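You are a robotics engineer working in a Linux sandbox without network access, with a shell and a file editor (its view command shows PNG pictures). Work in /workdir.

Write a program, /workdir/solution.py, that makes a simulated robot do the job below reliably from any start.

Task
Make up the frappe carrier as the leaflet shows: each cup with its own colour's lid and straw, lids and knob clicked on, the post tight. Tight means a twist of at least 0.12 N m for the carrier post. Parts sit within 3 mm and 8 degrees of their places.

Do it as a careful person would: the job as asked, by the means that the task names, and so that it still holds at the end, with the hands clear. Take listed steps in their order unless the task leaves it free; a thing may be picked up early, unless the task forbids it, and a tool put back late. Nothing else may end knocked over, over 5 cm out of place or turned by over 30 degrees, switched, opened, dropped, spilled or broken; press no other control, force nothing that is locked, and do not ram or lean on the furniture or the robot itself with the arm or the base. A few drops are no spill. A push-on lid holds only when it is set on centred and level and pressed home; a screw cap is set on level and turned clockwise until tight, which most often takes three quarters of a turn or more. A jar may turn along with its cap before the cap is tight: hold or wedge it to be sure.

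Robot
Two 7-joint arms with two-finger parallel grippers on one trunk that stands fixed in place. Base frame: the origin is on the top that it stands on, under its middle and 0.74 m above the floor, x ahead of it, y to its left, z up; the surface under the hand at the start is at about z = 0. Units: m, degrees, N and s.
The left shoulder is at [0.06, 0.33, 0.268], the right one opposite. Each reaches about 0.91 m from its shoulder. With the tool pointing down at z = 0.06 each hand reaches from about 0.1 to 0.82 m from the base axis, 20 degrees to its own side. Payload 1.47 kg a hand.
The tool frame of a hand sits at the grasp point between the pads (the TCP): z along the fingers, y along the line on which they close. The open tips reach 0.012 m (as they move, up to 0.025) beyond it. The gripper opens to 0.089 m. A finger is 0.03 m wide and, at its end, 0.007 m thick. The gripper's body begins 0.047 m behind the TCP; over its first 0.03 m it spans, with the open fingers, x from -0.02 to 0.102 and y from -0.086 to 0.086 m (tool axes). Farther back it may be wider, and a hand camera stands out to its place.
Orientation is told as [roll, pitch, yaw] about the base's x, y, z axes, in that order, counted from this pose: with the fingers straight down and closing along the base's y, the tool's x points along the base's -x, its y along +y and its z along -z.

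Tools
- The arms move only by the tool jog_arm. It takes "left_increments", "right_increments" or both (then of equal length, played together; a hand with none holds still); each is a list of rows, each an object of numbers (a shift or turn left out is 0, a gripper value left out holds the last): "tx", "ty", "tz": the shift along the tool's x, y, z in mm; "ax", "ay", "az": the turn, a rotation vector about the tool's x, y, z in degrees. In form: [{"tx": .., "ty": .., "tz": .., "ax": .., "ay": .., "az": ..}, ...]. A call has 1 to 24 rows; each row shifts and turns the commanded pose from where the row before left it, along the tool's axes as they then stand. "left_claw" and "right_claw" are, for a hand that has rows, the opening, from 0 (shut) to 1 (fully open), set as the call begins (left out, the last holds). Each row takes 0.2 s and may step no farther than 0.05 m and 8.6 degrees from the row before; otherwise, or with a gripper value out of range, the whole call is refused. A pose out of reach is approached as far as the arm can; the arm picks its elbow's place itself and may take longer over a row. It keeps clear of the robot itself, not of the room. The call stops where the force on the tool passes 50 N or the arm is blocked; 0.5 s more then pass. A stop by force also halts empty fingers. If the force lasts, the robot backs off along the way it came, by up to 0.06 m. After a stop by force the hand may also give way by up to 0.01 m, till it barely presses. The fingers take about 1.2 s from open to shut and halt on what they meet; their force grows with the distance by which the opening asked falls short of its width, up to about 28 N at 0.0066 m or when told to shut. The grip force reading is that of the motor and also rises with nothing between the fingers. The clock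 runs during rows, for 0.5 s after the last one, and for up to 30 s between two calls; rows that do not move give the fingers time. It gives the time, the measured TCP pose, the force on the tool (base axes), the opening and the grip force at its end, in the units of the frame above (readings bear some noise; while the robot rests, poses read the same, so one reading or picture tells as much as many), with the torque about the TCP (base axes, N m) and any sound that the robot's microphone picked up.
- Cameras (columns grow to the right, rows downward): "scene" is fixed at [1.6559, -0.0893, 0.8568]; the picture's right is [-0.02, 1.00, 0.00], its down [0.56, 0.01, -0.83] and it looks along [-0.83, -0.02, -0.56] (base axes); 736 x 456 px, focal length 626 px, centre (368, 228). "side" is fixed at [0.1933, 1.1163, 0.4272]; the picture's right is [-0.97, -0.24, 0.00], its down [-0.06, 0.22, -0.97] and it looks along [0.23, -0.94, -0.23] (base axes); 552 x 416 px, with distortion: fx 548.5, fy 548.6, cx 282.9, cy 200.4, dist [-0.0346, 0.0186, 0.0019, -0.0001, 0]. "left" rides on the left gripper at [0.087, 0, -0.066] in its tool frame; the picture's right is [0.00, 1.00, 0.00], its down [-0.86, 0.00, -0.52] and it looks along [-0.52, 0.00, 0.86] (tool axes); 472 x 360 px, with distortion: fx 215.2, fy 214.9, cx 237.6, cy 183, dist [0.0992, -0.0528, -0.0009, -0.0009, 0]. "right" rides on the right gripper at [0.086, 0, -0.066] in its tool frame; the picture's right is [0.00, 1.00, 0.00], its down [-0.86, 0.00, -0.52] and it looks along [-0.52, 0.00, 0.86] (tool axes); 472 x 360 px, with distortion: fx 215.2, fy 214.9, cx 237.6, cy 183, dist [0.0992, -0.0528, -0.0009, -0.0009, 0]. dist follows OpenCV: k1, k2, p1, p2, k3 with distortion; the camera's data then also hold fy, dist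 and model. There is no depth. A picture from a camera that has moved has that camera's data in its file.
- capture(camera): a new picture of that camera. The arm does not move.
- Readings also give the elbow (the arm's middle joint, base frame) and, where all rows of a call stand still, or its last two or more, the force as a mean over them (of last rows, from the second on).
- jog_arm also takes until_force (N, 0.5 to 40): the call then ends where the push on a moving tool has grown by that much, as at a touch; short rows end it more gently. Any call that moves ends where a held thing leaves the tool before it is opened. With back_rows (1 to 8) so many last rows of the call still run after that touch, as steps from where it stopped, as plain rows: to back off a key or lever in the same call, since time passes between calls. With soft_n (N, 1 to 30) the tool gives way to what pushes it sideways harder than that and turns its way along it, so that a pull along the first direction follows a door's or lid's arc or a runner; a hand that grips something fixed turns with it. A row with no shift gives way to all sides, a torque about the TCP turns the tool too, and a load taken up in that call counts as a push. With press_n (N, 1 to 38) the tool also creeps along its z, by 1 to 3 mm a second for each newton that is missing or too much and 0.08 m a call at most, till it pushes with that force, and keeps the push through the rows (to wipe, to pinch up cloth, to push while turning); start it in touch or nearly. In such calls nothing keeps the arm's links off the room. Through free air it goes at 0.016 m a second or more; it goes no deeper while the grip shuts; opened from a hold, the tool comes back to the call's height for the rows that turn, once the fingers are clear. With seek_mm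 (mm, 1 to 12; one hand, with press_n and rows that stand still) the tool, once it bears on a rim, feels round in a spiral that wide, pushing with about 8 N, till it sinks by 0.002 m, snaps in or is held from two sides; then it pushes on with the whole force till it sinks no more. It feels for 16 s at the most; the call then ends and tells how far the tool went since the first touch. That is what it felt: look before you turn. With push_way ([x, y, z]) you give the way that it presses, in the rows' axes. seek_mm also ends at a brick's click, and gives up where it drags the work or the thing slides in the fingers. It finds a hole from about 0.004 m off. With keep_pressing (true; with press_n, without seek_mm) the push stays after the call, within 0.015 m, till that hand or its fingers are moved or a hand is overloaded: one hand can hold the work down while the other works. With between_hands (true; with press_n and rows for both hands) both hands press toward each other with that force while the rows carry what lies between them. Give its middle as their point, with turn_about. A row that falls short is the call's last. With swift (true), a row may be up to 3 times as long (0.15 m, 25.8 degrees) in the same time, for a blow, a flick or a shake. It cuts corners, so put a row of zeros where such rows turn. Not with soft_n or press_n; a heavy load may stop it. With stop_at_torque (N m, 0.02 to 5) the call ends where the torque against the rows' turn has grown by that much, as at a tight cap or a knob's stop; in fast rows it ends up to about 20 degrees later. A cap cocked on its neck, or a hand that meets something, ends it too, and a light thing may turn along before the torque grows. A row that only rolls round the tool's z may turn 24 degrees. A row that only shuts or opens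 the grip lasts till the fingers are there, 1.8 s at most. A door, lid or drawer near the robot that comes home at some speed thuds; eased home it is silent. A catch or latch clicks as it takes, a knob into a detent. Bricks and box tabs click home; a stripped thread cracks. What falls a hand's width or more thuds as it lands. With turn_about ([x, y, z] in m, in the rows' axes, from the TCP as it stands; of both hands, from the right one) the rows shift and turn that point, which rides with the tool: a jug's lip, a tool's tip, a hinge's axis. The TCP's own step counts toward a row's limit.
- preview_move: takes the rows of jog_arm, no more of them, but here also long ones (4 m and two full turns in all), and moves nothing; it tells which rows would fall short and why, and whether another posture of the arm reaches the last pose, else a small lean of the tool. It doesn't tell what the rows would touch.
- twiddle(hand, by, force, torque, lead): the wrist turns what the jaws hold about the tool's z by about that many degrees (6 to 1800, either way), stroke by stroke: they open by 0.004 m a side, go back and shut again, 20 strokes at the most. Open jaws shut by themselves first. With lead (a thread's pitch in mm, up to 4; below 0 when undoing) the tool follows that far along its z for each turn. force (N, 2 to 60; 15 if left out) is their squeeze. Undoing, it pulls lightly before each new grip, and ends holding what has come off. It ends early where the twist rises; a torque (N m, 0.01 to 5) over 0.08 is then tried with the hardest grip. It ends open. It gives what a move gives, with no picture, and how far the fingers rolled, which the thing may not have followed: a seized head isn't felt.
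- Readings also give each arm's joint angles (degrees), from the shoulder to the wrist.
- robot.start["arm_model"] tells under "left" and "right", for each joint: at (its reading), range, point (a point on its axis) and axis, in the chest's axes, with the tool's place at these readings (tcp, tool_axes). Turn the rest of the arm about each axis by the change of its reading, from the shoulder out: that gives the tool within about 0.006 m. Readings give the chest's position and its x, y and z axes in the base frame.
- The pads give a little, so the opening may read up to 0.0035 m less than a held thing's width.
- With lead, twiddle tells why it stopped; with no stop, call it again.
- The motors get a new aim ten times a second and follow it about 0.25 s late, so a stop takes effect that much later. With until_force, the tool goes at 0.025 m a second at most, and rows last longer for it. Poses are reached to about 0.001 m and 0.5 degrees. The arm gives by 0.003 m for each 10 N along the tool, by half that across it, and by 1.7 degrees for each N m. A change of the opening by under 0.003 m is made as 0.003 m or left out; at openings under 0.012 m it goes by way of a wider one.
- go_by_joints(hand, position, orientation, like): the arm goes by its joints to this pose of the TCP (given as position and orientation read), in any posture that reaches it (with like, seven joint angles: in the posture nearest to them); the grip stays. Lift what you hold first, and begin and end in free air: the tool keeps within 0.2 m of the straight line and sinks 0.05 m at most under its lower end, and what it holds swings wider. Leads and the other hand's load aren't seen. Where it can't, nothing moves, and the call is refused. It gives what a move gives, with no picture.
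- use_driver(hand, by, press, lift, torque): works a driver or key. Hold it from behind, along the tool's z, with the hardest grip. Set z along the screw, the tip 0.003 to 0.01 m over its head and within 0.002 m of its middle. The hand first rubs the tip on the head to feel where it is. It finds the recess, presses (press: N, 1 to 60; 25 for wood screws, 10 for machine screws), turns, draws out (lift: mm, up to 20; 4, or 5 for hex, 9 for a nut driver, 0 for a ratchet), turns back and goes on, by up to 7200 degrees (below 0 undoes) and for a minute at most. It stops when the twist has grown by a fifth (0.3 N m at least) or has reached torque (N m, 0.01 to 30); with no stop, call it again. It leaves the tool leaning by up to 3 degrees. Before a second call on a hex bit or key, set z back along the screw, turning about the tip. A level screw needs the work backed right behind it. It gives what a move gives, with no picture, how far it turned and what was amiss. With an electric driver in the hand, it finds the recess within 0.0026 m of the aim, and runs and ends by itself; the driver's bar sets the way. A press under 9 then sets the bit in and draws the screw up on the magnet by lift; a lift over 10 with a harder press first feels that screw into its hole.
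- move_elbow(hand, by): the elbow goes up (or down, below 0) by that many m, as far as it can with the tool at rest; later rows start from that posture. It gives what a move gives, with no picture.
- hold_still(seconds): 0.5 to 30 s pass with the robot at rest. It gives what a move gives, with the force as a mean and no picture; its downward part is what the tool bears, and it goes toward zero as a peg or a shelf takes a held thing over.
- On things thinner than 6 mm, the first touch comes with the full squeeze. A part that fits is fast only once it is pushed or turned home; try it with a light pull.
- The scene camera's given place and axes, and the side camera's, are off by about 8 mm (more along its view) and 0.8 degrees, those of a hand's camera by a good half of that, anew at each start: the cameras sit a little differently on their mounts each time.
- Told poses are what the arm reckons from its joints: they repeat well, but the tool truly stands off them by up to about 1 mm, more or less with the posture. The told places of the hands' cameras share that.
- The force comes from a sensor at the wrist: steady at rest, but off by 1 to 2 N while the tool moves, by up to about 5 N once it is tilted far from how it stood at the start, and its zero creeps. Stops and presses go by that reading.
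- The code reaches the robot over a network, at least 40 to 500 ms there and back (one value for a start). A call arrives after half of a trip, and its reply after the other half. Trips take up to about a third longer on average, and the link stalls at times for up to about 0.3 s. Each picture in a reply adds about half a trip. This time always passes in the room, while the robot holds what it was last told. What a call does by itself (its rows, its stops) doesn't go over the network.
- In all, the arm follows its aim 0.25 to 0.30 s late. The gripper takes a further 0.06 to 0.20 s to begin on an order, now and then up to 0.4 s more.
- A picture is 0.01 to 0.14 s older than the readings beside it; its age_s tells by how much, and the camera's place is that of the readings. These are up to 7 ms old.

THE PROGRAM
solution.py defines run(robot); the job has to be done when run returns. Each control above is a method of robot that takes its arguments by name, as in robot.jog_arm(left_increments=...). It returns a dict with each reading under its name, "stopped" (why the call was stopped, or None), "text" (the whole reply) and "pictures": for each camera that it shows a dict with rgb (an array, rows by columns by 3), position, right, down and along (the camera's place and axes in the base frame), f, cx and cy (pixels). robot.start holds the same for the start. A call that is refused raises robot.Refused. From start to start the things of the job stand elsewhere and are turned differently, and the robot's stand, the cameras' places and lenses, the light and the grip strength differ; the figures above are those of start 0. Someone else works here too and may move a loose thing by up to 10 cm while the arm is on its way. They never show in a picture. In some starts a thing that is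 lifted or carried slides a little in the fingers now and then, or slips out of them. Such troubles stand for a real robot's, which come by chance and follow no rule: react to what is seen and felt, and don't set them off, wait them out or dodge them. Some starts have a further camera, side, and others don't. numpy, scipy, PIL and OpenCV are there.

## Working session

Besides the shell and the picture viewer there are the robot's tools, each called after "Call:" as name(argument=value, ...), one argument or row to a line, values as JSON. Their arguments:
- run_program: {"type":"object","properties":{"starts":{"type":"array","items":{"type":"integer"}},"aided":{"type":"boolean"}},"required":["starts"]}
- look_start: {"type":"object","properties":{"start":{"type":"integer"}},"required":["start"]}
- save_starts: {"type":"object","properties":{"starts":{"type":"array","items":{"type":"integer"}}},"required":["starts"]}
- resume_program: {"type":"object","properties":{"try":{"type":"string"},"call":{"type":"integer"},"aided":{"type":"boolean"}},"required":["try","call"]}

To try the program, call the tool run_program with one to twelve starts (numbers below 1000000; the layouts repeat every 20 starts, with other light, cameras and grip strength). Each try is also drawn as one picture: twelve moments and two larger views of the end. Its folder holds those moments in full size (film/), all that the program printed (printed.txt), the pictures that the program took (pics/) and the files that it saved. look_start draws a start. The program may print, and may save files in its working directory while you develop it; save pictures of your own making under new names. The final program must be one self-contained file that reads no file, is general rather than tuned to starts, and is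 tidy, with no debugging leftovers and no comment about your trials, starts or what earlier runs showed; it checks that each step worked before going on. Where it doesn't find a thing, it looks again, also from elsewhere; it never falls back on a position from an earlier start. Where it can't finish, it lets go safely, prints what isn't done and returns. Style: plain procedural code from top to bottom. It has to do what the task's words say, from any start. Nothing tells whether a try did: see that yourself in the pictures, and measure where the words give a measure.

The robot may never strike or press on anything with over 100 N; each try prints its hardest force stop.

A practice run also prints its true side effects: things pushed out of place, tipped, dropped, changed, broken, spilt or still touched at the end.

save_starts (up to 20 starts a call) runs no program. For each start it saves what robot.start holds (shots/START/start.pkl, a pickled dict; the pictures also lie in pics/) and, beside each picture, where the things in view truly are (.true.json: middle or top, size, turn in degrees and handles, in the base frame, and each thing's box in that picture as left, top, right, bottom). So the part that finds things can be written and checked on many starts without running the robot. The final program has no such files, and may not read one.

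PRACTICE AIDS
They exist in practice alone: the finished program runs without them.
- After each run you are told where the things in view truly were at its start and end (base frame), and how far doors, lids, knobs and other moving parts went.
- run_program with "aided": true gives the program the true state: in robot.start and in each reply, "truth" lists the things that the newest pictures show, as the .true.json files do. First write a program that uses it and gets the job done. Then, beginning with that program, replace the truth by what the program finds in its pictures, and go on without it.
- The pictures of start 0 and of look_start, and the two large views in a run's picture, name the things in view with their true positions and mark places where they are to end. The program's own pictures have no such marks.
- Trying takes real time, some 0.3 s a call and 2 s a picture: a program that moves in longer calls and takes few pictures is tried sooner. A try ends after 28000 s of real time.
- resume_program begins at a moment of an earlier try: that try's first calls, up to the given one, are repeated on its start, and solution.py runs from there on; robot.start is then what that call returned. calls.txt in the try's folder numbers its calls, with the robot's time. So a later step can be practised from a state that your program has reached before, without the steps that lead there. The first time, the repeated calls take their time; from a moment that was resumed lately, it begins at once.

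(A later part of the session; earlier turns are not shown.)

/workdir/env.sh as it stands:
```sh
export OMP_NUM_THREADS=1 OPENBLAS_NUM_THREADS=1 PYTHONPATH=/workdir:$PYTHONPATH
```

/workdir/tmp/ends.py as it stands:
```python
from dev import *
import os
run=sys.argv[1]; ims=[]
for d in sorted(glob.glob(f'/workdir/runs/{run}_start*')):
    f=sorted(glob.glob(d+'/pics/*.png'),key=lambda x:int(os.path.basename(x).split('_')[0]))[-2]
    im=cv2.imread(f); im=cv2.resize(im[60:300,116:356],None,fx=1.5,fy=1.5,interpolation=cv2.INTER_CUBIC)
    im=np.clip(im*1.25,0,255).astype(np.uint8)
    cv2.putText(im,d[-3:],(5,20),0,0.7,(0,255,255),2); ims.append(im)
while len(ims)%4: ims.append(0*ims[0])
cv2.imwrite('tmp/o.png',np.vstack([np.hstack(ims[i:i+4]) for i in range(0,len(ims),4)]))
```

View /workdir/tmp/o.png

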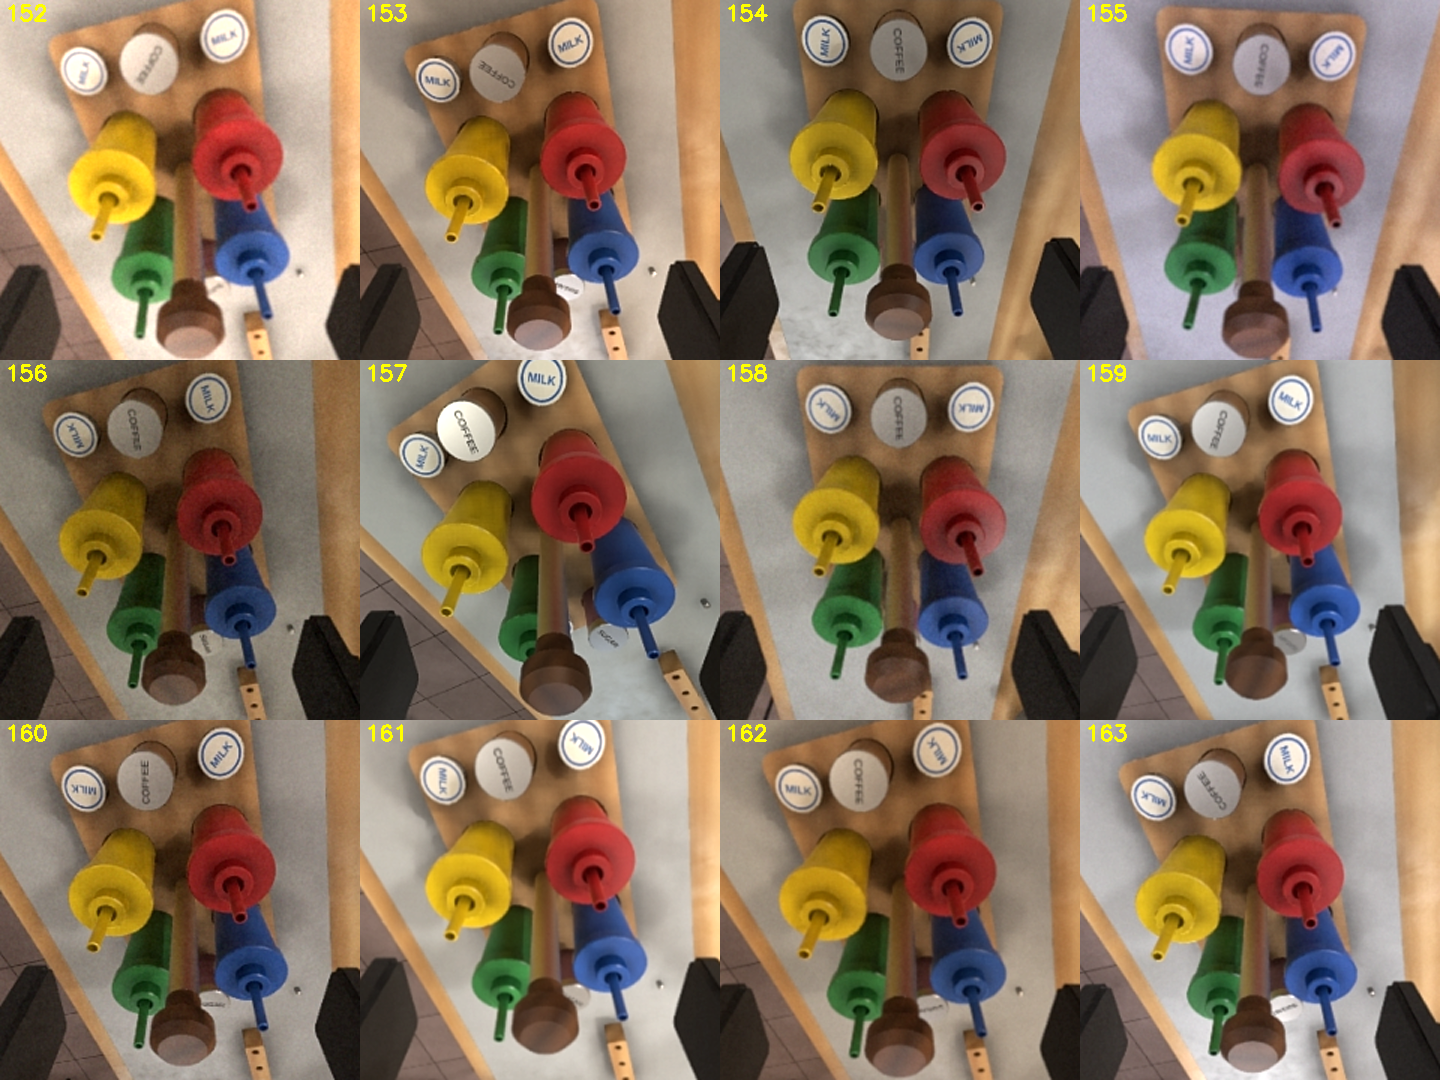

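Call:
run_program(
  starts=[164,165,166,167,168,169,170,171],
)

```text
start 164: the program ran to its end; ended at 1347 s after 532 calls; force stops 0; side effects: none; picture: runs/025_start164/film.png
truly, at the start (base frame, m): red frappe cup middle [0.61, -0.281, 0.058], turned 135.0 degrees; red drinking straw middle [0.235, 0.054, 0.085], turned 135.0 degrees; blue frappe cup middle [0.465, -0.406, 0.033], turned -61.0 degrees; blue drinking straw middle [0.185, 0.105, 0.085], turned 135.0 degrees; yellow frappe cup middle [0.644, -0.067, 0.058], turned 68.0 degrees; yellow drinking straw middle [0.261, 0.029, 0.085], turned 135.0 degrees; green frappe cup middle [0.624, -0.411, 0.058], turned -134.0 degrees; green drinking straw middle [0.21, 0.08, 0.085], turned 135.0 degrees; milk portion pot middle [0.47, 0.091, 0.022], turned 161.0 degrees; milk portion pot middle [0.377, 0.125, 0.022], turned 175.0 degrees; milk portion pot middle [0.138, 0.029, 0.022], turned -45.0 degrees; milk portion pot middle [0.238, 0.112, 0.022], turned 77.0 degrees; coffee tin middle [0.325, 0.069, 0.042], turned -152.0 degrees; sugar tin middle [0.307, -0.023, 0.042], turned -128.0 degrees; carrier post middle [0.265, -0.074, 0.089], turned 135.0 degrees; carrying knob middle [0.219, -0.028, 0.025], turned 135.0 degrees
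truly, at the end (base frame, m): red frappe cup middle [0.473, -0.2, 0.066], turned 34.0 degrees; red drinking straw middle [0.472, -0.199, 0.095], turned 110.0 degrees; blue frappe cup middle [0.407, -0.135, 0.066], turned 14.0 degrees; blue drinking straw middle [0.408, -0.135, 0.095], turned 71.0 degrees; yellow frappe cup middle [0.535, -0.139, 0.066], turned 1.0 degrees; yellow drinking straw middle [0.534, -0.14, 0.095], turned 103.0 degrees; green frappe cup middle [0.468, -0.073, 0.066], turned -30.0 degrees; green drinking straw middle [0.468, -0.073, 0.095], turned 106.0 degrees; milk portion pot middle [0.589, -0.178, 0.03], turned 164.0 degrees; milk portion pot middle [0.431, -0.017, 0.03], turned 170.0 degrees; milk portion pot middle [0.352, -0.096, 0.03], turned -40.0 degrees; milk portion pot middle [0.51, -0.255, 0.03], turned 57.0 degrees; coffee tin middle [0.55, -0.216, 0.05], turned 134.0 degrees; sugar tin middle [0.392, -0.057, 0.05], turned -118.0 degrees; carrier post middle [0.471, -0.137, 0.109], turned 124.0 degrees; carrying knob middle [0.471, -0.137, 0.195], turned 128.0 degrees
All parts are in place.

start 165: the program ran to its end; ended at 4774 s after 1407 calls; force stops 0; side effects: frappe milk0 on the floor; picture: runs/025_start165/film.png
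truly, at the start (base frame, m): red frappe cup middle [0.58, -0.335, 0.058], turned -125.0 degrees; red drinking straw middle [0.235, 0.054, 0.085], turned 135.0 degrees; blue frappe cup middle [0.642, -0.119, 0.058], turned -70.0 degrees; blue drinking straw middle [0.185, 0.105, 0.085], turned 135.0 degrees; yellow frappe cup middle [0.669, -0.368, 0.058], turned -170.0 degrees; yellow drinking straw middle [0.261, 0.029, 0.085], turned 135.0 degrees; green frappe cup middle [0.595, -0.438, 0.058], turned 69.0 degrees; green drinking straw middle [0.21, 0.08, 0.085], turned 135.0 degrees; milk portion pot middle [0.08, 0.141, 0.015], turned 42.0 degrees; milk portion pot middle [0.344, 0.154, 0.022], turned 121.0 degrees; milk portion pot middle [0.228, 0.156, 0.022], turned -88.0 degrees; milk portion pot middle [0.486, 0.091, 0.022], turned 137.0 degrees; coffee tin middle [0.308, 0.088, 0.042], turned 135.0 degrees; sugar tin middle [0.381, 0.042, 0.042], turned -150.0 degrees; carrier post middle [0.265, -0.074, 0.089], turned 135.0 degrees; carrying knob middle [0.199, -0.007, 0.025], turned 68.0 degrees
truly, at the end (base frame, m): red frappe cup middle [0.58, -0.335, 0.058], turned -125.0 degrees; red drinking straw middle [0.235, 0.054, 0.085], turned 135.0 degrees; blue frappe cup middle [0.642, -0.119, 0.058], turned -70.0 degrees; blue drinking straw middle [0.185, 0.105, 0.085], turned 135.0 degrees; yellow frappe cup middle [0.669, -0.368, 0.058], turned -170.0 degrees; yellow drinking straw middle [0.261, 0.029, 0.085], turned 135.0 degrees; green frappe cup middle [0.407, -0.338, 0.026], turned 106.0 degrees; green drinking straw middle [0.21, 0.08, 0.085], turned 135.0 degrees; milk portion pot middle [0.77, 0.317, -0.724], turned -49.0 degrees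; milk portion pot middle [0.43, -0.02, 0.03], turned 147.0 degrees; milk portion pot middle [0.509, -0.257, 0.03], turned -90.0 degrees; milk portion pot middle [0.589, -0.179, 0.03], turned 126.0 degrees; coffee tin middle [0.308, 0.088, 0.042], turned 135.0 degrees; sugar tin middle [0.381, 0.042, 0.042], turned -150.0 degrees; carrier post middle [0.47, -0.138, 0.109], turned 140.0 degrees; carrying knob middle [0.47, -0.138, 0.195], turned 2.0 degrees
ed out of the fingers
Only 0 of 3 pictures were taken: there is no place to look from
Only 0 of 3 pictures were taken: there is no place to look from
milk pot 4: the milk pot 4 is nowhere to be seen
Only 0 of 3 pictures were taken: there is no place to look from
milk pot 4: the arm was stopped: it fell short
milk pot 4: the fingers did not close on the milk pot 4
Only 0 of 2 pictures were taken: there is no place to look from
Only 0 of 3 pictures were taken: there is no place to look from
Only 0 of 3 pictures were taken: there is no place to look from
milk pot 4: the milk pot 4 is nowhere to be seen
Only 0 of 2 pictures were taken: there is no place to look from
Only 0 of 2 pictures were taken: there is no place to look from
Only 0 of 3 pictures were taken: there is no place to look from
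milk pot 4: the milk pot 4 is nowhere to be seen
Only 0 of 2 pictures were taken: there is no place to look from
milk pot 4: the fingers did not close on the milk pot 4
Only 0 of 3 pictures were taken: there is no place to look from
Only 0 of 3 pictures were taken: the arm was stopped: it fell short
milk pot 4: the milk pot 4 is nowhere to be seen
milk pot 4: the arm was stopped: it fell short
milk pot 4: the arm was stopped: there is no clear way
milk pot 4: the fingers did not close on the milk pot 4
milk pot 4: the arm was stopped: it fell short
Only 0 of 1 pictures were taken: the arm was stopped: it fell short
Only 0 of 2 pictures were taken: there is no place to look from
Only 0 of 3 pictures were taken: there is no place to look from
Only 0 of 3 pictures were taken: there is no place to look from
milk pot 4: the milk pot 4 is nowhere to be seen
Only 0 of 2 pictures were taken: there is no place to look from
Only 0 of 3 pictures were taken: there is no place to look from
Only 0 of 3 pictures were taken: there is no place to look from
milk pot 4: the milk pot 4 is nowhere to be seen
Only 0 of 2 pictures were taken: there is no place to look from
Only 0 of 3 pictures were taken: there is no place to look from
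milk pot 4: the milk pot 4 is nowhere to be seen
Only 0 of 2 pictures were taken: there is no place to look from
Only 0 of 3 pictures were taken: there is no place to look from
Only 0 of 3 pictures were taken: there is no place to look from
milk pot 4: the milk pot 4 is nowhere to be seen
Not done: red cup, yellow cup, green cup, blue cup, red lid, yellow lid, green lid, blue lid, red straw, yellow straw, green straw, blue straw, sugar tin, coffee tin, milk pot 4

start 166: the program ran to its end; ended at 1322 s after 511 calls; force stops 0; side effects: none; picture: runs/025_start166/film.png
truly, at the start (base frame, m): red frappe cup middle [0.645, -0.246, 0.058], turned 135.0 degrees; red drinking straw middle [0.271, 0.09, 0.085], turned 135.0 degrees; blue frappe cup middle [0.482, -0.276, 0.058], turned 48.0 degrees; blue drinking straw middle [0.22, 0.141, 0.085], turned 135.0 degrees; yellow frappe cup middle [0.71, -0.291, 0.058], turned 153.0 degrees; yellow drinking straw middle [0.296, 0.064, 0.085], turned 135.0 degrees; green frappe cup middle [0.629, -0.394, 0.058], turned -179.0 degrees; green drinking straw middle [0.245, 0.115, 0.085], turned 135.0 degrees; milk portion pot middle [0.53, 0.065, 0.022], turned 64.0 degrees; milk portion pot middle [0.443, 0.114, 0.022], turned 44.0 degrees; milk portion pot middle [0.409, 0.26, 0.018], turned 163.0 degrees; milk portion pot middle [0.223, 0.05, 0.022], turned 9.0 degrees; coffee tin middle [0.33, 0.021, 0.042], turned -15.0 degrees; sugar tin middle [0.367, 0.088, 0.042], turned -160.0 degrees; carrier post middle [0.301, -0.039, 0.089], turned 135.0 degrees; carrying knob middle [0.421, 0.059, 0.025], turned -56.0 degrees
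truly, at the end (base frame, m): red frappe cup middle [0.508, -0.165, 0.066], turned 36.0 degrees; red drinking straw middle [0.508, -0.165, 0.095], turned 100.0 degrees; blue frappe cup middle [0.445, -0.101, 0.066], turned -167.0 degrees; blue drinking straw middle [0.445, -0.1, 0.095], turned 76.0 degrees; yellow frappe cup middle [0.571, -0.102, 0.066], turned -137.0 degrees; yellow drinking straw middle [0.57, -0.102, 0.095], turned 105.0 degrees; green frappe cup middle [0.505, -0.039, 0.066], turned -84.0 degrees; green drinking straw middle [0.505, -0.039, 0.095], turned 117.0 degrees; milk portion pot middle [0.626, -0.14, 0.03], turned 82.0 degrees; milk portion pot middle [0.548, -0.22, 0.03], turned 31.0 degrees; milk portion pot middle [0.466, 0.018, 0.03], turned 97.0 degrees; milk portion pot middle [0.388, -0.063, 0.03], turned -62.0 degrees; coffee tin middle [0.588, -0.181, 0.05], turned -22.0 degrees; sugar tin middle [0.427, -0.024, 0.05], turned -158.0 degrees; carrier post middle [0.507, -0.102, 0.109], turned 126.0 degrees; carrying knob middle [0.507, -0.102, 0.195], turned -43.0 degrees
All parts are in place.

start 167: the program ran to its end; ended at 1371 s after 555 calls; force stops 0; side effects: none; picture: runs/025_start167/film.png
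truly, at the start (base frame, m): red frappe cup middle [0.645, -0.246, 0.058], turned 135.0 degrees; red drinking straw middle [0.271, 0.09, 0.085], turned 135.0 degrees; blue frappe cup middle [0.467, -0.265, 0.058], turned 29.0 degrees; blue drinking straw middle [0.22, 0.141, 0.085], turned 135.0 degrees; yellow frappe cup middle [0.534, -0.317, 0.058], turned -36.0 degrees; yellow drinking straw middle [0.296, 0.064, 0.085], turned 135.0 degrees; green frappe cup middle [0.712, -0.293, 0.058], turned -51.0 degrees; green drinking straw middle [0.245, 0.115, 0.085], turned 135.0 degrees; milk portion pot middle [0.248, -0.09, 0.015], turned -44.0 degrees; milk portion pot middle [0.346, 0.211, 0.022], turned -79.0 degrees; milk portion pot middle [0.56, 0.061, 0.022], turned -46.0 degrees; milk portion pot middle [0.257, 0.191, 0.022], turned -118.0 degrees; coffee tin middle [0.336, 0.096, 0.042], turned -113.0 degrees; sugar tin middle [0.317, 0.009, 0.042], turned -150.0 degrees; carrier post middle [0.301, -0.039, 0.089], turned 135.0 degrees; carrying knob middle [0.245, -0.002, 0.025], turned -135.0 degrees
truly, at the end (base frame, m): red frappe cup middle [0.507, -0.165, 0.066], turned 82.0 degrees; red drinking straw middle [0.507, -0.165, 0.095], turned 110.0 degrees; blue frappe cup middle [0.443, -0.1, 0.066], turned 161.0 degrees; blue drinking straw middle [0.443, -0.101, 0.095], turned 72.0 degrees; yellow frappe cup middle [0.57, -0.102, 0.066], turned -31.0 degrees; yellow drinking straw middle [0.571, -0.102, 0.095], turned 99.0 degrees; green frappe cup middle [0.503, -0.039, 0.066], turned 108.0 degrees; green drinking straw middle [0.503, -0.039, 0.095], turned 117.0 degrees; milk portion pot middle [0.547, -0.22, 0.03], turned 5.0 degrees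; milk portion pot middle [0.466, 0.016, 0.03], turned -75.0 degrees; milk portion pot middle [0.626, -0.142, 0.03], turned -41.0 degrees; milk portion pot middle [0.387, -0.062, 0.03], turned -92.0 degrees; coffee tin middle [0.586, -0.181, 0.05], turned 178.0 degrees; sugar tin middle [0.428, -0.023, 0.05], turned -105.0 degrees; carrier post middle [0.506, -0.102, 0.109], turned 134.0 degrees; carrying knob middle [0.506, -0.102, 0.195], turned -134.0 degrees
All parts are in place.

start 168: the program ran to its end; ended at 1387 s after 564 calls; force stops 0; side effects: none; picture: runs/025_start168/film.png
truly, at the start (base frame, m): red frappe cup middle [0.65, -0.34, 0.058], turned 154.0 degrees; red drinking straw middle [0.235, 0.054, 0.085], turned 135.0 degrees; blue frappe cup middle [0.501, -0.364, 0.058], turned 94.0 degrees; blue drinking straw middle [0.185, 0.105, 0.085], turned 135.0 degrees; yellow frappe cup middle [0.38, -0.34, 0.026], turned 141.0 degrees; yellow drinking straw middle [0.261, 0.029, 0.085], turned 135.0 degrees; green frappe cup middle [0.61, -0.411, 0.058], turned 135.0 degrees; green drinking straw middle [0.21, 0.08, 0.085], turned 135.0 degrees; milk portion pot middle [0.577, -0.006, 0.022], turned -63.0 degrees; milk portion pot middle [0.146, 0.029, 0.022], turned -32.0 degrees; milk portion pot middle [0.42, 0.078, 0.022], turned 153.0 degrees; milk portion pot middle [0.317, 0.161, 0.022], turned 74.0 degrees; coffee tin middle [0.308, 0.088, 0.042], turned 135.0 degrees; sugar tin middle [0.333, 0.023, 0.042], turned 0.0 degrees; carrier post middle [0.265, -0.074, 0.089], turned 135.0 degrees; carrying knob middle [0.209, 0.004, 0.025], turned -40.0 degrees
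truly, at the end (base frame, m): red frappe cup middle [0.47, -0.202, 0.066], turned 72.0 degrees; red drinking straw middle [0.47, -0.202, 0.095], turned 109.0 degrees; blue frappe cup middle [0.407, -0.136, 0.066], turned -118.0 degrees; blue drinking straw middle [0.407, -0.136, 0.095], turned 74.0 degrees; yellow frappe cup middle [0.534, -0.14, 0.066], turned -44.0 degrees; yellow drinking straw middle [0.533, -0.14, 0.095], turned 111.0 degrees; green frappe cup middle [0.467, -0.075, 0.066], turned -137.0 degrees; green drinking straw middle [0.468, -0.074, 0.095], turned 105.0 degrees; milk portion pot middle [0.588, -0.179, 0.03], turned -69.0 degrees; milk portion pot middle [0.351, -0.097, 0.03], turned -48.0 degrees; milk portion pot middle [0.43, -0.019, 0.03], turned 129.0 degrees; milk portion pot middle [0.51, -0.257, 0.03], turned 57.0 degrees; coffee tin middle [0.549, -0.217, 0.05], turned 149.0 degrees; sugar tin middle [0.39, -0.06, 0.05], turned 36.0 degrees; carrier post middle [0.47, -0.138, 0.109], turned 139.0 degrees; carrying knob middle [0.47, -0.138, 0.195], turned -117.0 degrees
All parts are in place.

start 169: the program ran to its end; ended at 1341 s after 537 calls; force stops 0; side effects: none; picture: runs/025_start169/film.png
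truly, at the start (base frame, m): red frappe cup middle [0.603, -0.061, 0.058], turned -179.0 degrees; red drinking straw middle [0.2, 0.09, 0.085], turned 135.0 degrees; blue frappe cup middle [0.471, -0.331, 0.058], turned 30.0 degrees; blue drinking straw middle [0.149, 0.141, 0.085], turned 135.0 degrees; yellow frappe cup middle [0.381, -0.25, 0.058], turned 131.0 degrees; yellow drinking straw middle [0.226, 0.064, 0.085], turned 135.0 degrees; green frappe cup middle [0.574, -0.376, 0.058], turned 135.0 degrees; green drinking straw middle [0.175, 0.115, 0.085], turned 135.0 degrees; milk portion pot middle [0.183, 0.185, 0.022], turned -114.0 degrees; milk portion pot middle [0.071, 0.116, 0.022], turned -98.0 degrees; milk portion pot middle [0.513, 0.057, 0.022], turned -154.0 degrees; milk portion pot middle [0.111, 0.042, 0.022], turned -81.0 degrees; coffee tin middle [0.272, 0.124, 0.042], turned 135.0 degrees; sugar tin middle [0.354, 0.067, 0.042], turned 63.0 degrees; carrier post middle [0.23, -0.039, 0.089], turned 135.0 degrees; carrying knob middle [0.253, 0.023, 0.025], turned 74.0 degrees
truly, at the end (base frame, m): red frappe cup middle [0.437, -0.166, 0.066], turned 46.0 degrees; red drinking straw middle [0.437, -0.167, 0.095], turned 107.0 degrees; blue frappe cup middle [0.371, -0.101, 0.066], turned -161.0 degrees; blue drinking straw middle [0.371, -0.102, 0.095], turned 104.0 degrees; yellow frappe cup middle [0.5, -0.104, 0.066], turned 132.0 degrees; yellow drinking straw middle [0.499, -0.104, 0.095], turned 95.0 degrees; green frappe cup middle [0.434, -0.04, 0.066], turned -143.0 degrees; green drinking straw middle [0.434, -0.04, 0.095], turned 124.0 degrees; milk portion pot middle [0.395, 0.017, 0.03], turned -64.0 degrees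; milk portion pot middle [0.317, -0.062, 0.03], turned -100.0 degrees; milk portion pot middle [0.555, -0.142, 0.03], turned -162.0 degrees; milk portion pot middle [0.475, -0.221, 0.03], turned -28.0 degrees; coffee tin middle [0.515, -0.181, 0.05], turned 108.0 degrees; sugar tin middle [0.356, -0.023, 0.05], turned 57.0 degrees; carrier post middle [0.435, -0.102, 0.109], turned 132.0 degrees; carrying knob middle [0.435, -0.102, 0.195], turned 100.0 degrees
All parts are in place.

start 170: the program ran to its end; ended at 1598 s after 669 calls; force stops 0; side effects: none; picture: runs/025_start170/film.png
truly, at the start (base frame, m): red frappe cup middle [0.653, -0.293, 0.058], turned -127.0 degrees; red drinking straw middle [0.2, 0.09, 0.085], turned 135.0 degrees; blue frappe cup middle [0.528, -0.307, 0.058], turned 55.0 degrees; blue drinking straw middle [0.149, 0.141, 0.085], turned 135.0 degrees; yellow frappe cup middle [0.341, -0.317, 0.026], turned 136.0 degrees; yellow drinking straw middle [0.226, 0.064, 0.085], turned 135.0 degrees; green frappe cup middle [0.491, -0.457, 0.026], turned 137.0 degrees; green drinking straw middle [0.175, 0.115, 0.085], turned 135.0 degrees; milk portion pot middle [0.313, -0.172, 0.022], turned -150.0 degrees; milk portion pot middle [0.257, 0.244, 0.022], turned -151.0 degrees; milk portion pot middle [0.346, 0.158, 0.022], turned 99.0 degrees; milk portion pot middle [0.105, 0.047, 0.022], turned -139.0 degrees; coffee tin middle [0.259, 0.095, 0.042], turned 109.0 degrees; sugar tin middle [0.28, 0.021, 0.042], turned -134.0 degrees; carrier post middle [0.23, -0.039, 0.089], turned 135.0 degrees; carrying knob middle [0.185, -0.003, 0.025], turned 3.0 degrees
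truly, at the end (base frame, m): red frappe cup middle [0.43, -0.165, 0.066], turned 148.0 degrees; red drinking straw middle [0.429, -0.165, 0.095], turned 100.0 degrees; blue frappe cup middle [0.375, -0.091, 0.066], turned -164.0 degrees; blue drinking straw middle [0.374, -0.091, 0.095], turned 76.0 degrees; yellow frappe cup middle [0.501, -0.114, 0.066], turned 130.0 degrees; yellow drinking straw middle [0.501, -0.113, 0.095], turned 78.0 degrees; green frappe cup middle [0.446, -0.039, 0.066], turned -89.0 degrees; green drinking straw middle [0.446, -0.04, 0.095], turned 113.0 degrees; milk portion pot middle [0.458, -0.226, 0.03], turned 152.0 degrees; milk portion pot middle [0.418, 0.021, 0.03], turned -146.0 degrees; milk portion pot middle [0.549, -0.16, 0.03], turned 92.0 degrees; milk portion pot middle [0.327, -0.042, 0.03], turned -37.0 degrees; coffee tin middle [0.503, -0.193, 0.05], turned 98.0 degrees; sugar tin middle [0.372, -0.011, 0.05], turned -167.0 degrees; carrier post middle [0.438, -0.102, 0.109], turned 127.0 degrees; carrying knob middle [0.438, -0.102, 0.195], turned 5.0 degrees
knob: the knob slipped out of the fingers
green cup: the arm was stopped: it fell short
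blue lid: the blue lid slipped out of the fingers
All parts are in place.

start 171: the program ran to its end; ended at 1355 s after 581 calls; force stops 0; side effects: none; picture: runs/025_start171/film.png
truly, at the start (base frame, m): red frappe cup middle [0.61, -0.281, 0.058], turned 135.0 degrees; red drinking straw middle [0.235, 0.054, 0.085], turned 135.0 degrees; blue frappe cup middle [0.444, -0.301, 0.058], turned 84.0 degrees; blue drinking straw middle [0.185, 0.105, 0.085], turned 135.0 degrees; yellow frappe cup middle [0.665, -0.353, 0.058], turned -113.0 degrees; yellow drinking straw middle [0.261, 0.029, 0.085], turned 135.0 degrees; green frappe cup middle [0.598, -0.416, 0.058], turned 102.0 degrees; green drinking straw middle [0.21, 0.08, 0.085], turned 135.0 degrees; milk portion pot middle [0.302, -0.162, 0.022], turned -155.0 degrees; milk portion pot middle [0.233, 0.115, 0.022], turned 163.0 degrees; milk portion pot middle [0.114, 0.111, 0.022], turned -123.0 degrees; milk portion pot middle [0.41, 0.085, 0.022], turned 0.0 degrees; coffee tin middle [0.339, 0.057, 0.042], turned 164.0 degrees; sugar tin middle [0.219, -0.043, 0.042], turned 88.0 degrees; carrier post middle [0.265, -0.074, 0.089], turned 135.0 degrees; carrying knob middle [0.305, -0.007, 0.025], turned 75.0 degrees
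truly, at the end (base frame, m): red frappe cup middle [0.472, -0.2, 0.066], turned 39.0 degrees; red drinking straw middle [0.472, -0.2, 0.095], turned 107.0 degrees; blue frappe cup middle [0.408, -0.134, 0.066], turned -131.0 degrees; blue drinking straw middle [0.408, -0.133, 0.095], turned 91.0 degrees; yellow frappe cup middle [0.536, -0.137, 0.066], turned -88.0 degrees; yellow drinking straw middle [0.537, -0.137, 0.095], turned 105.0 degrees; green frappe cup middle [0.471, -0.073, 0.066], turned -149.0 degrees; green drinking straw middle [0.47, -0.073, 0.095], turned 109.0 degrees; milk portion pot middle [0.512, -0.255, 0.03], turned -163.0 degrees; milk portion pot middle [0.433, -0.017, 0.03], turned 168.0 degrees; milk portion pot middle [0.354, -0.096, 0.03], turned -175.0 degrees; milk portion pot middle [0.591, -0.176, 0.03], turned -10.0 degrees; coffee tin middle [0.551, -0.215, 0.05], turned 124.0 degrees; sugar tin middle [0.392, -0.057, 0.05], turned 91.0 degrees; carrier post middle [0.472, -0.136, 0.109], turned 138.0 degrees; carrying knob middle [0.472, -0.136, 0.195], turned 59.0 degrees
knob: the fingers did not close on the knob
green cup: the green cup slipped out of the fingers
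green cup: the green cup slipped out of the fingers
blue lid: the blue lid slipped out of the fingers
All parts are in place.
```

```bash
cd /workdir; . ./env.sh; cmp solution.py tmp/final_v2.py && echo same; head -12 runs/025_start165/printed.txt | cut -c1-160; grep -c slipped runs/025_start165/printed.txt; grep -h slipped runs/02[45]_start*/printed.txt | wc -l; grep -l slipped runs/02[45]_start*/printed.txt | wc -l; python3 tmp/ends.py 025
```

```text
same
milk pot 4: the milk pot 4 slipped out of the fingers
Only 0 of 3 pictures were taken: there is no place to look from
milk pot 4: the fingers did not close on the milk pot 4
Only 0 of 3 pictures were taken: there is no place to look from
milk pot 4: there is no way to take the milk pot 4
milk pot 4: the fingers did not close on the milk pot 4
milk pot 4: the arm was stopped: it fell short
milk pot 4: the arm was stopped: it fell short
milk pot 4: the arm was stopped: it fell short
milk pot 4: the arm was stopped: it fell short
Only 0 of 2 pictures were taken: there is no place to look from
Only 0 of 3 pictures were taken: there is no place to look from
2
13
7
```

View /workdir/tmp/o.png

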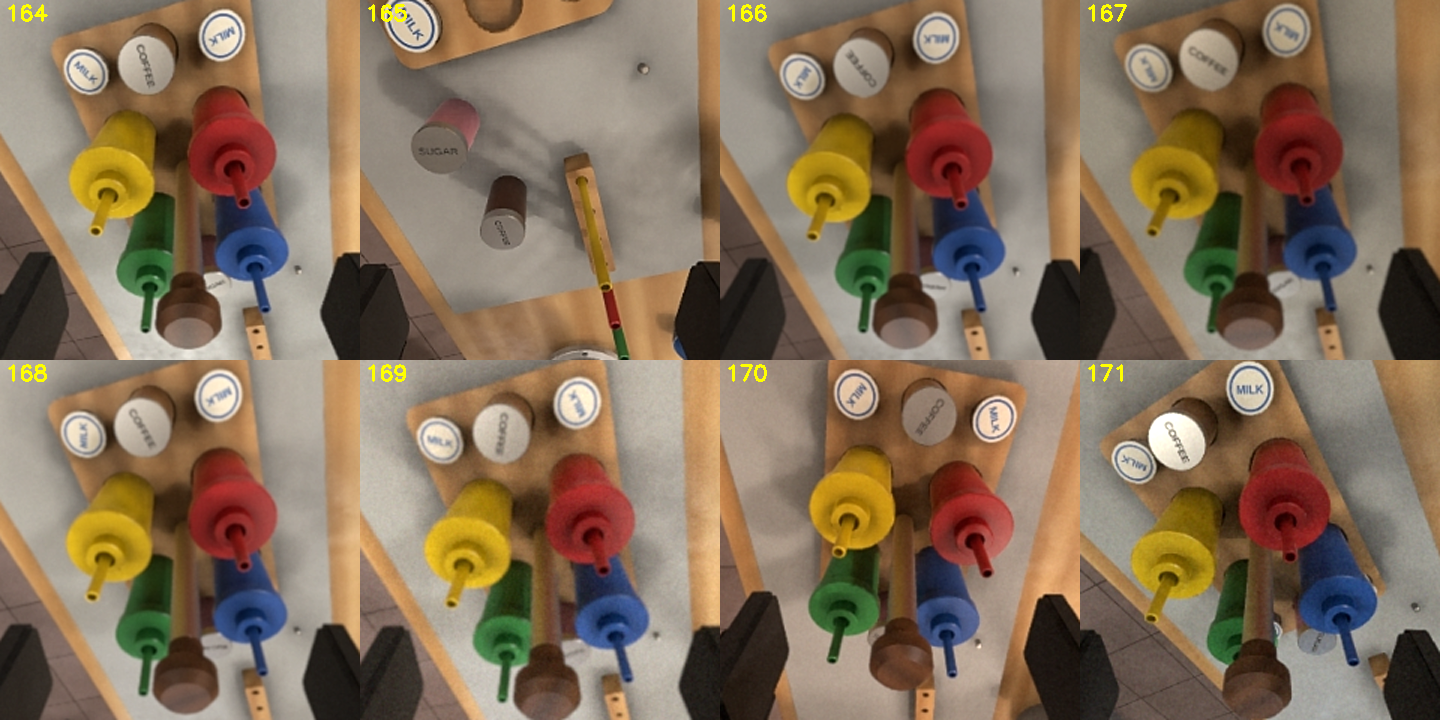

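View /workdir/runs/025_start165/film.png

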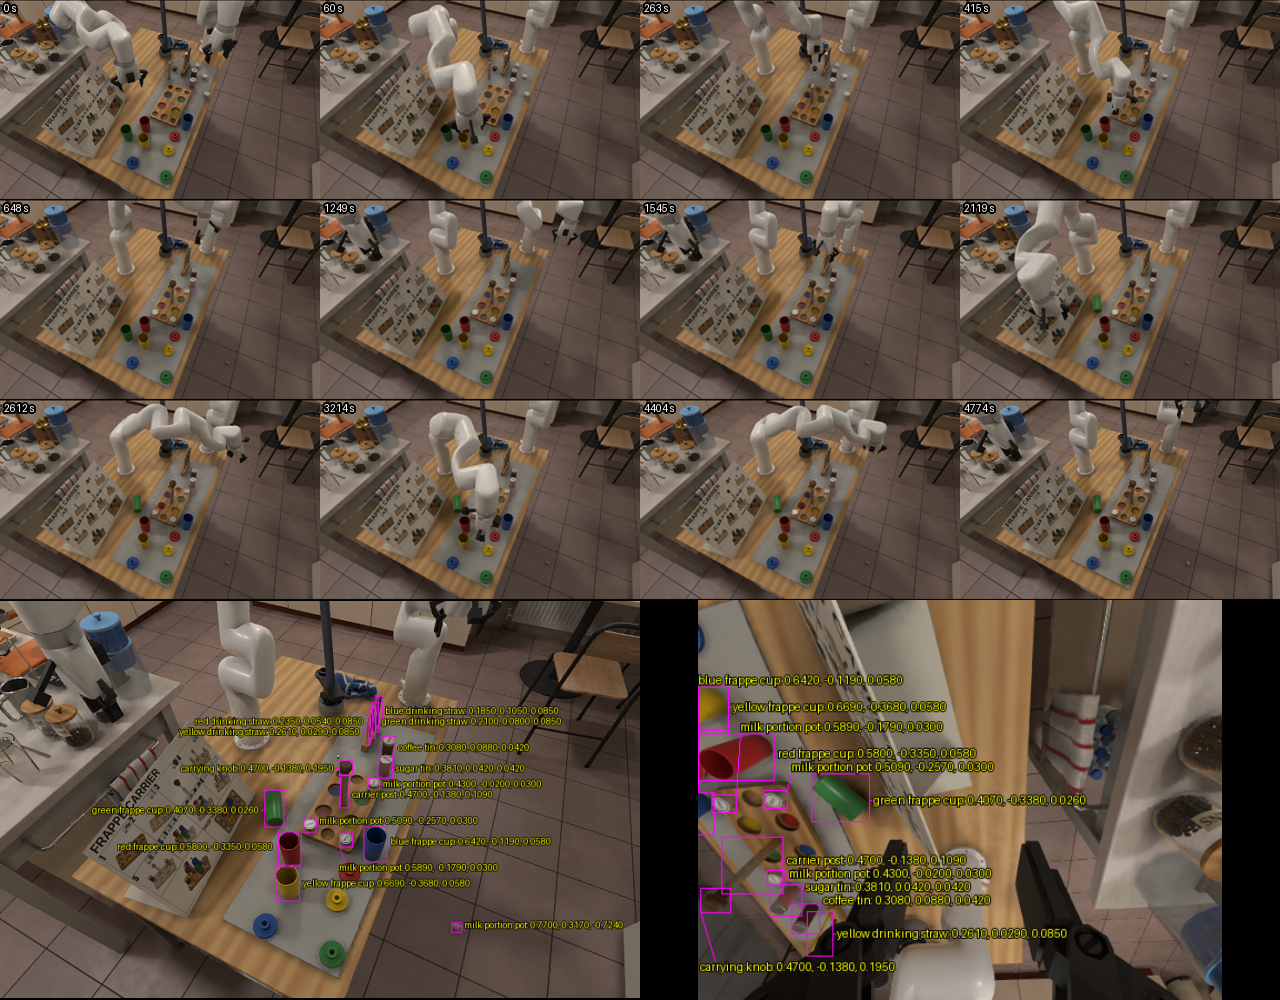

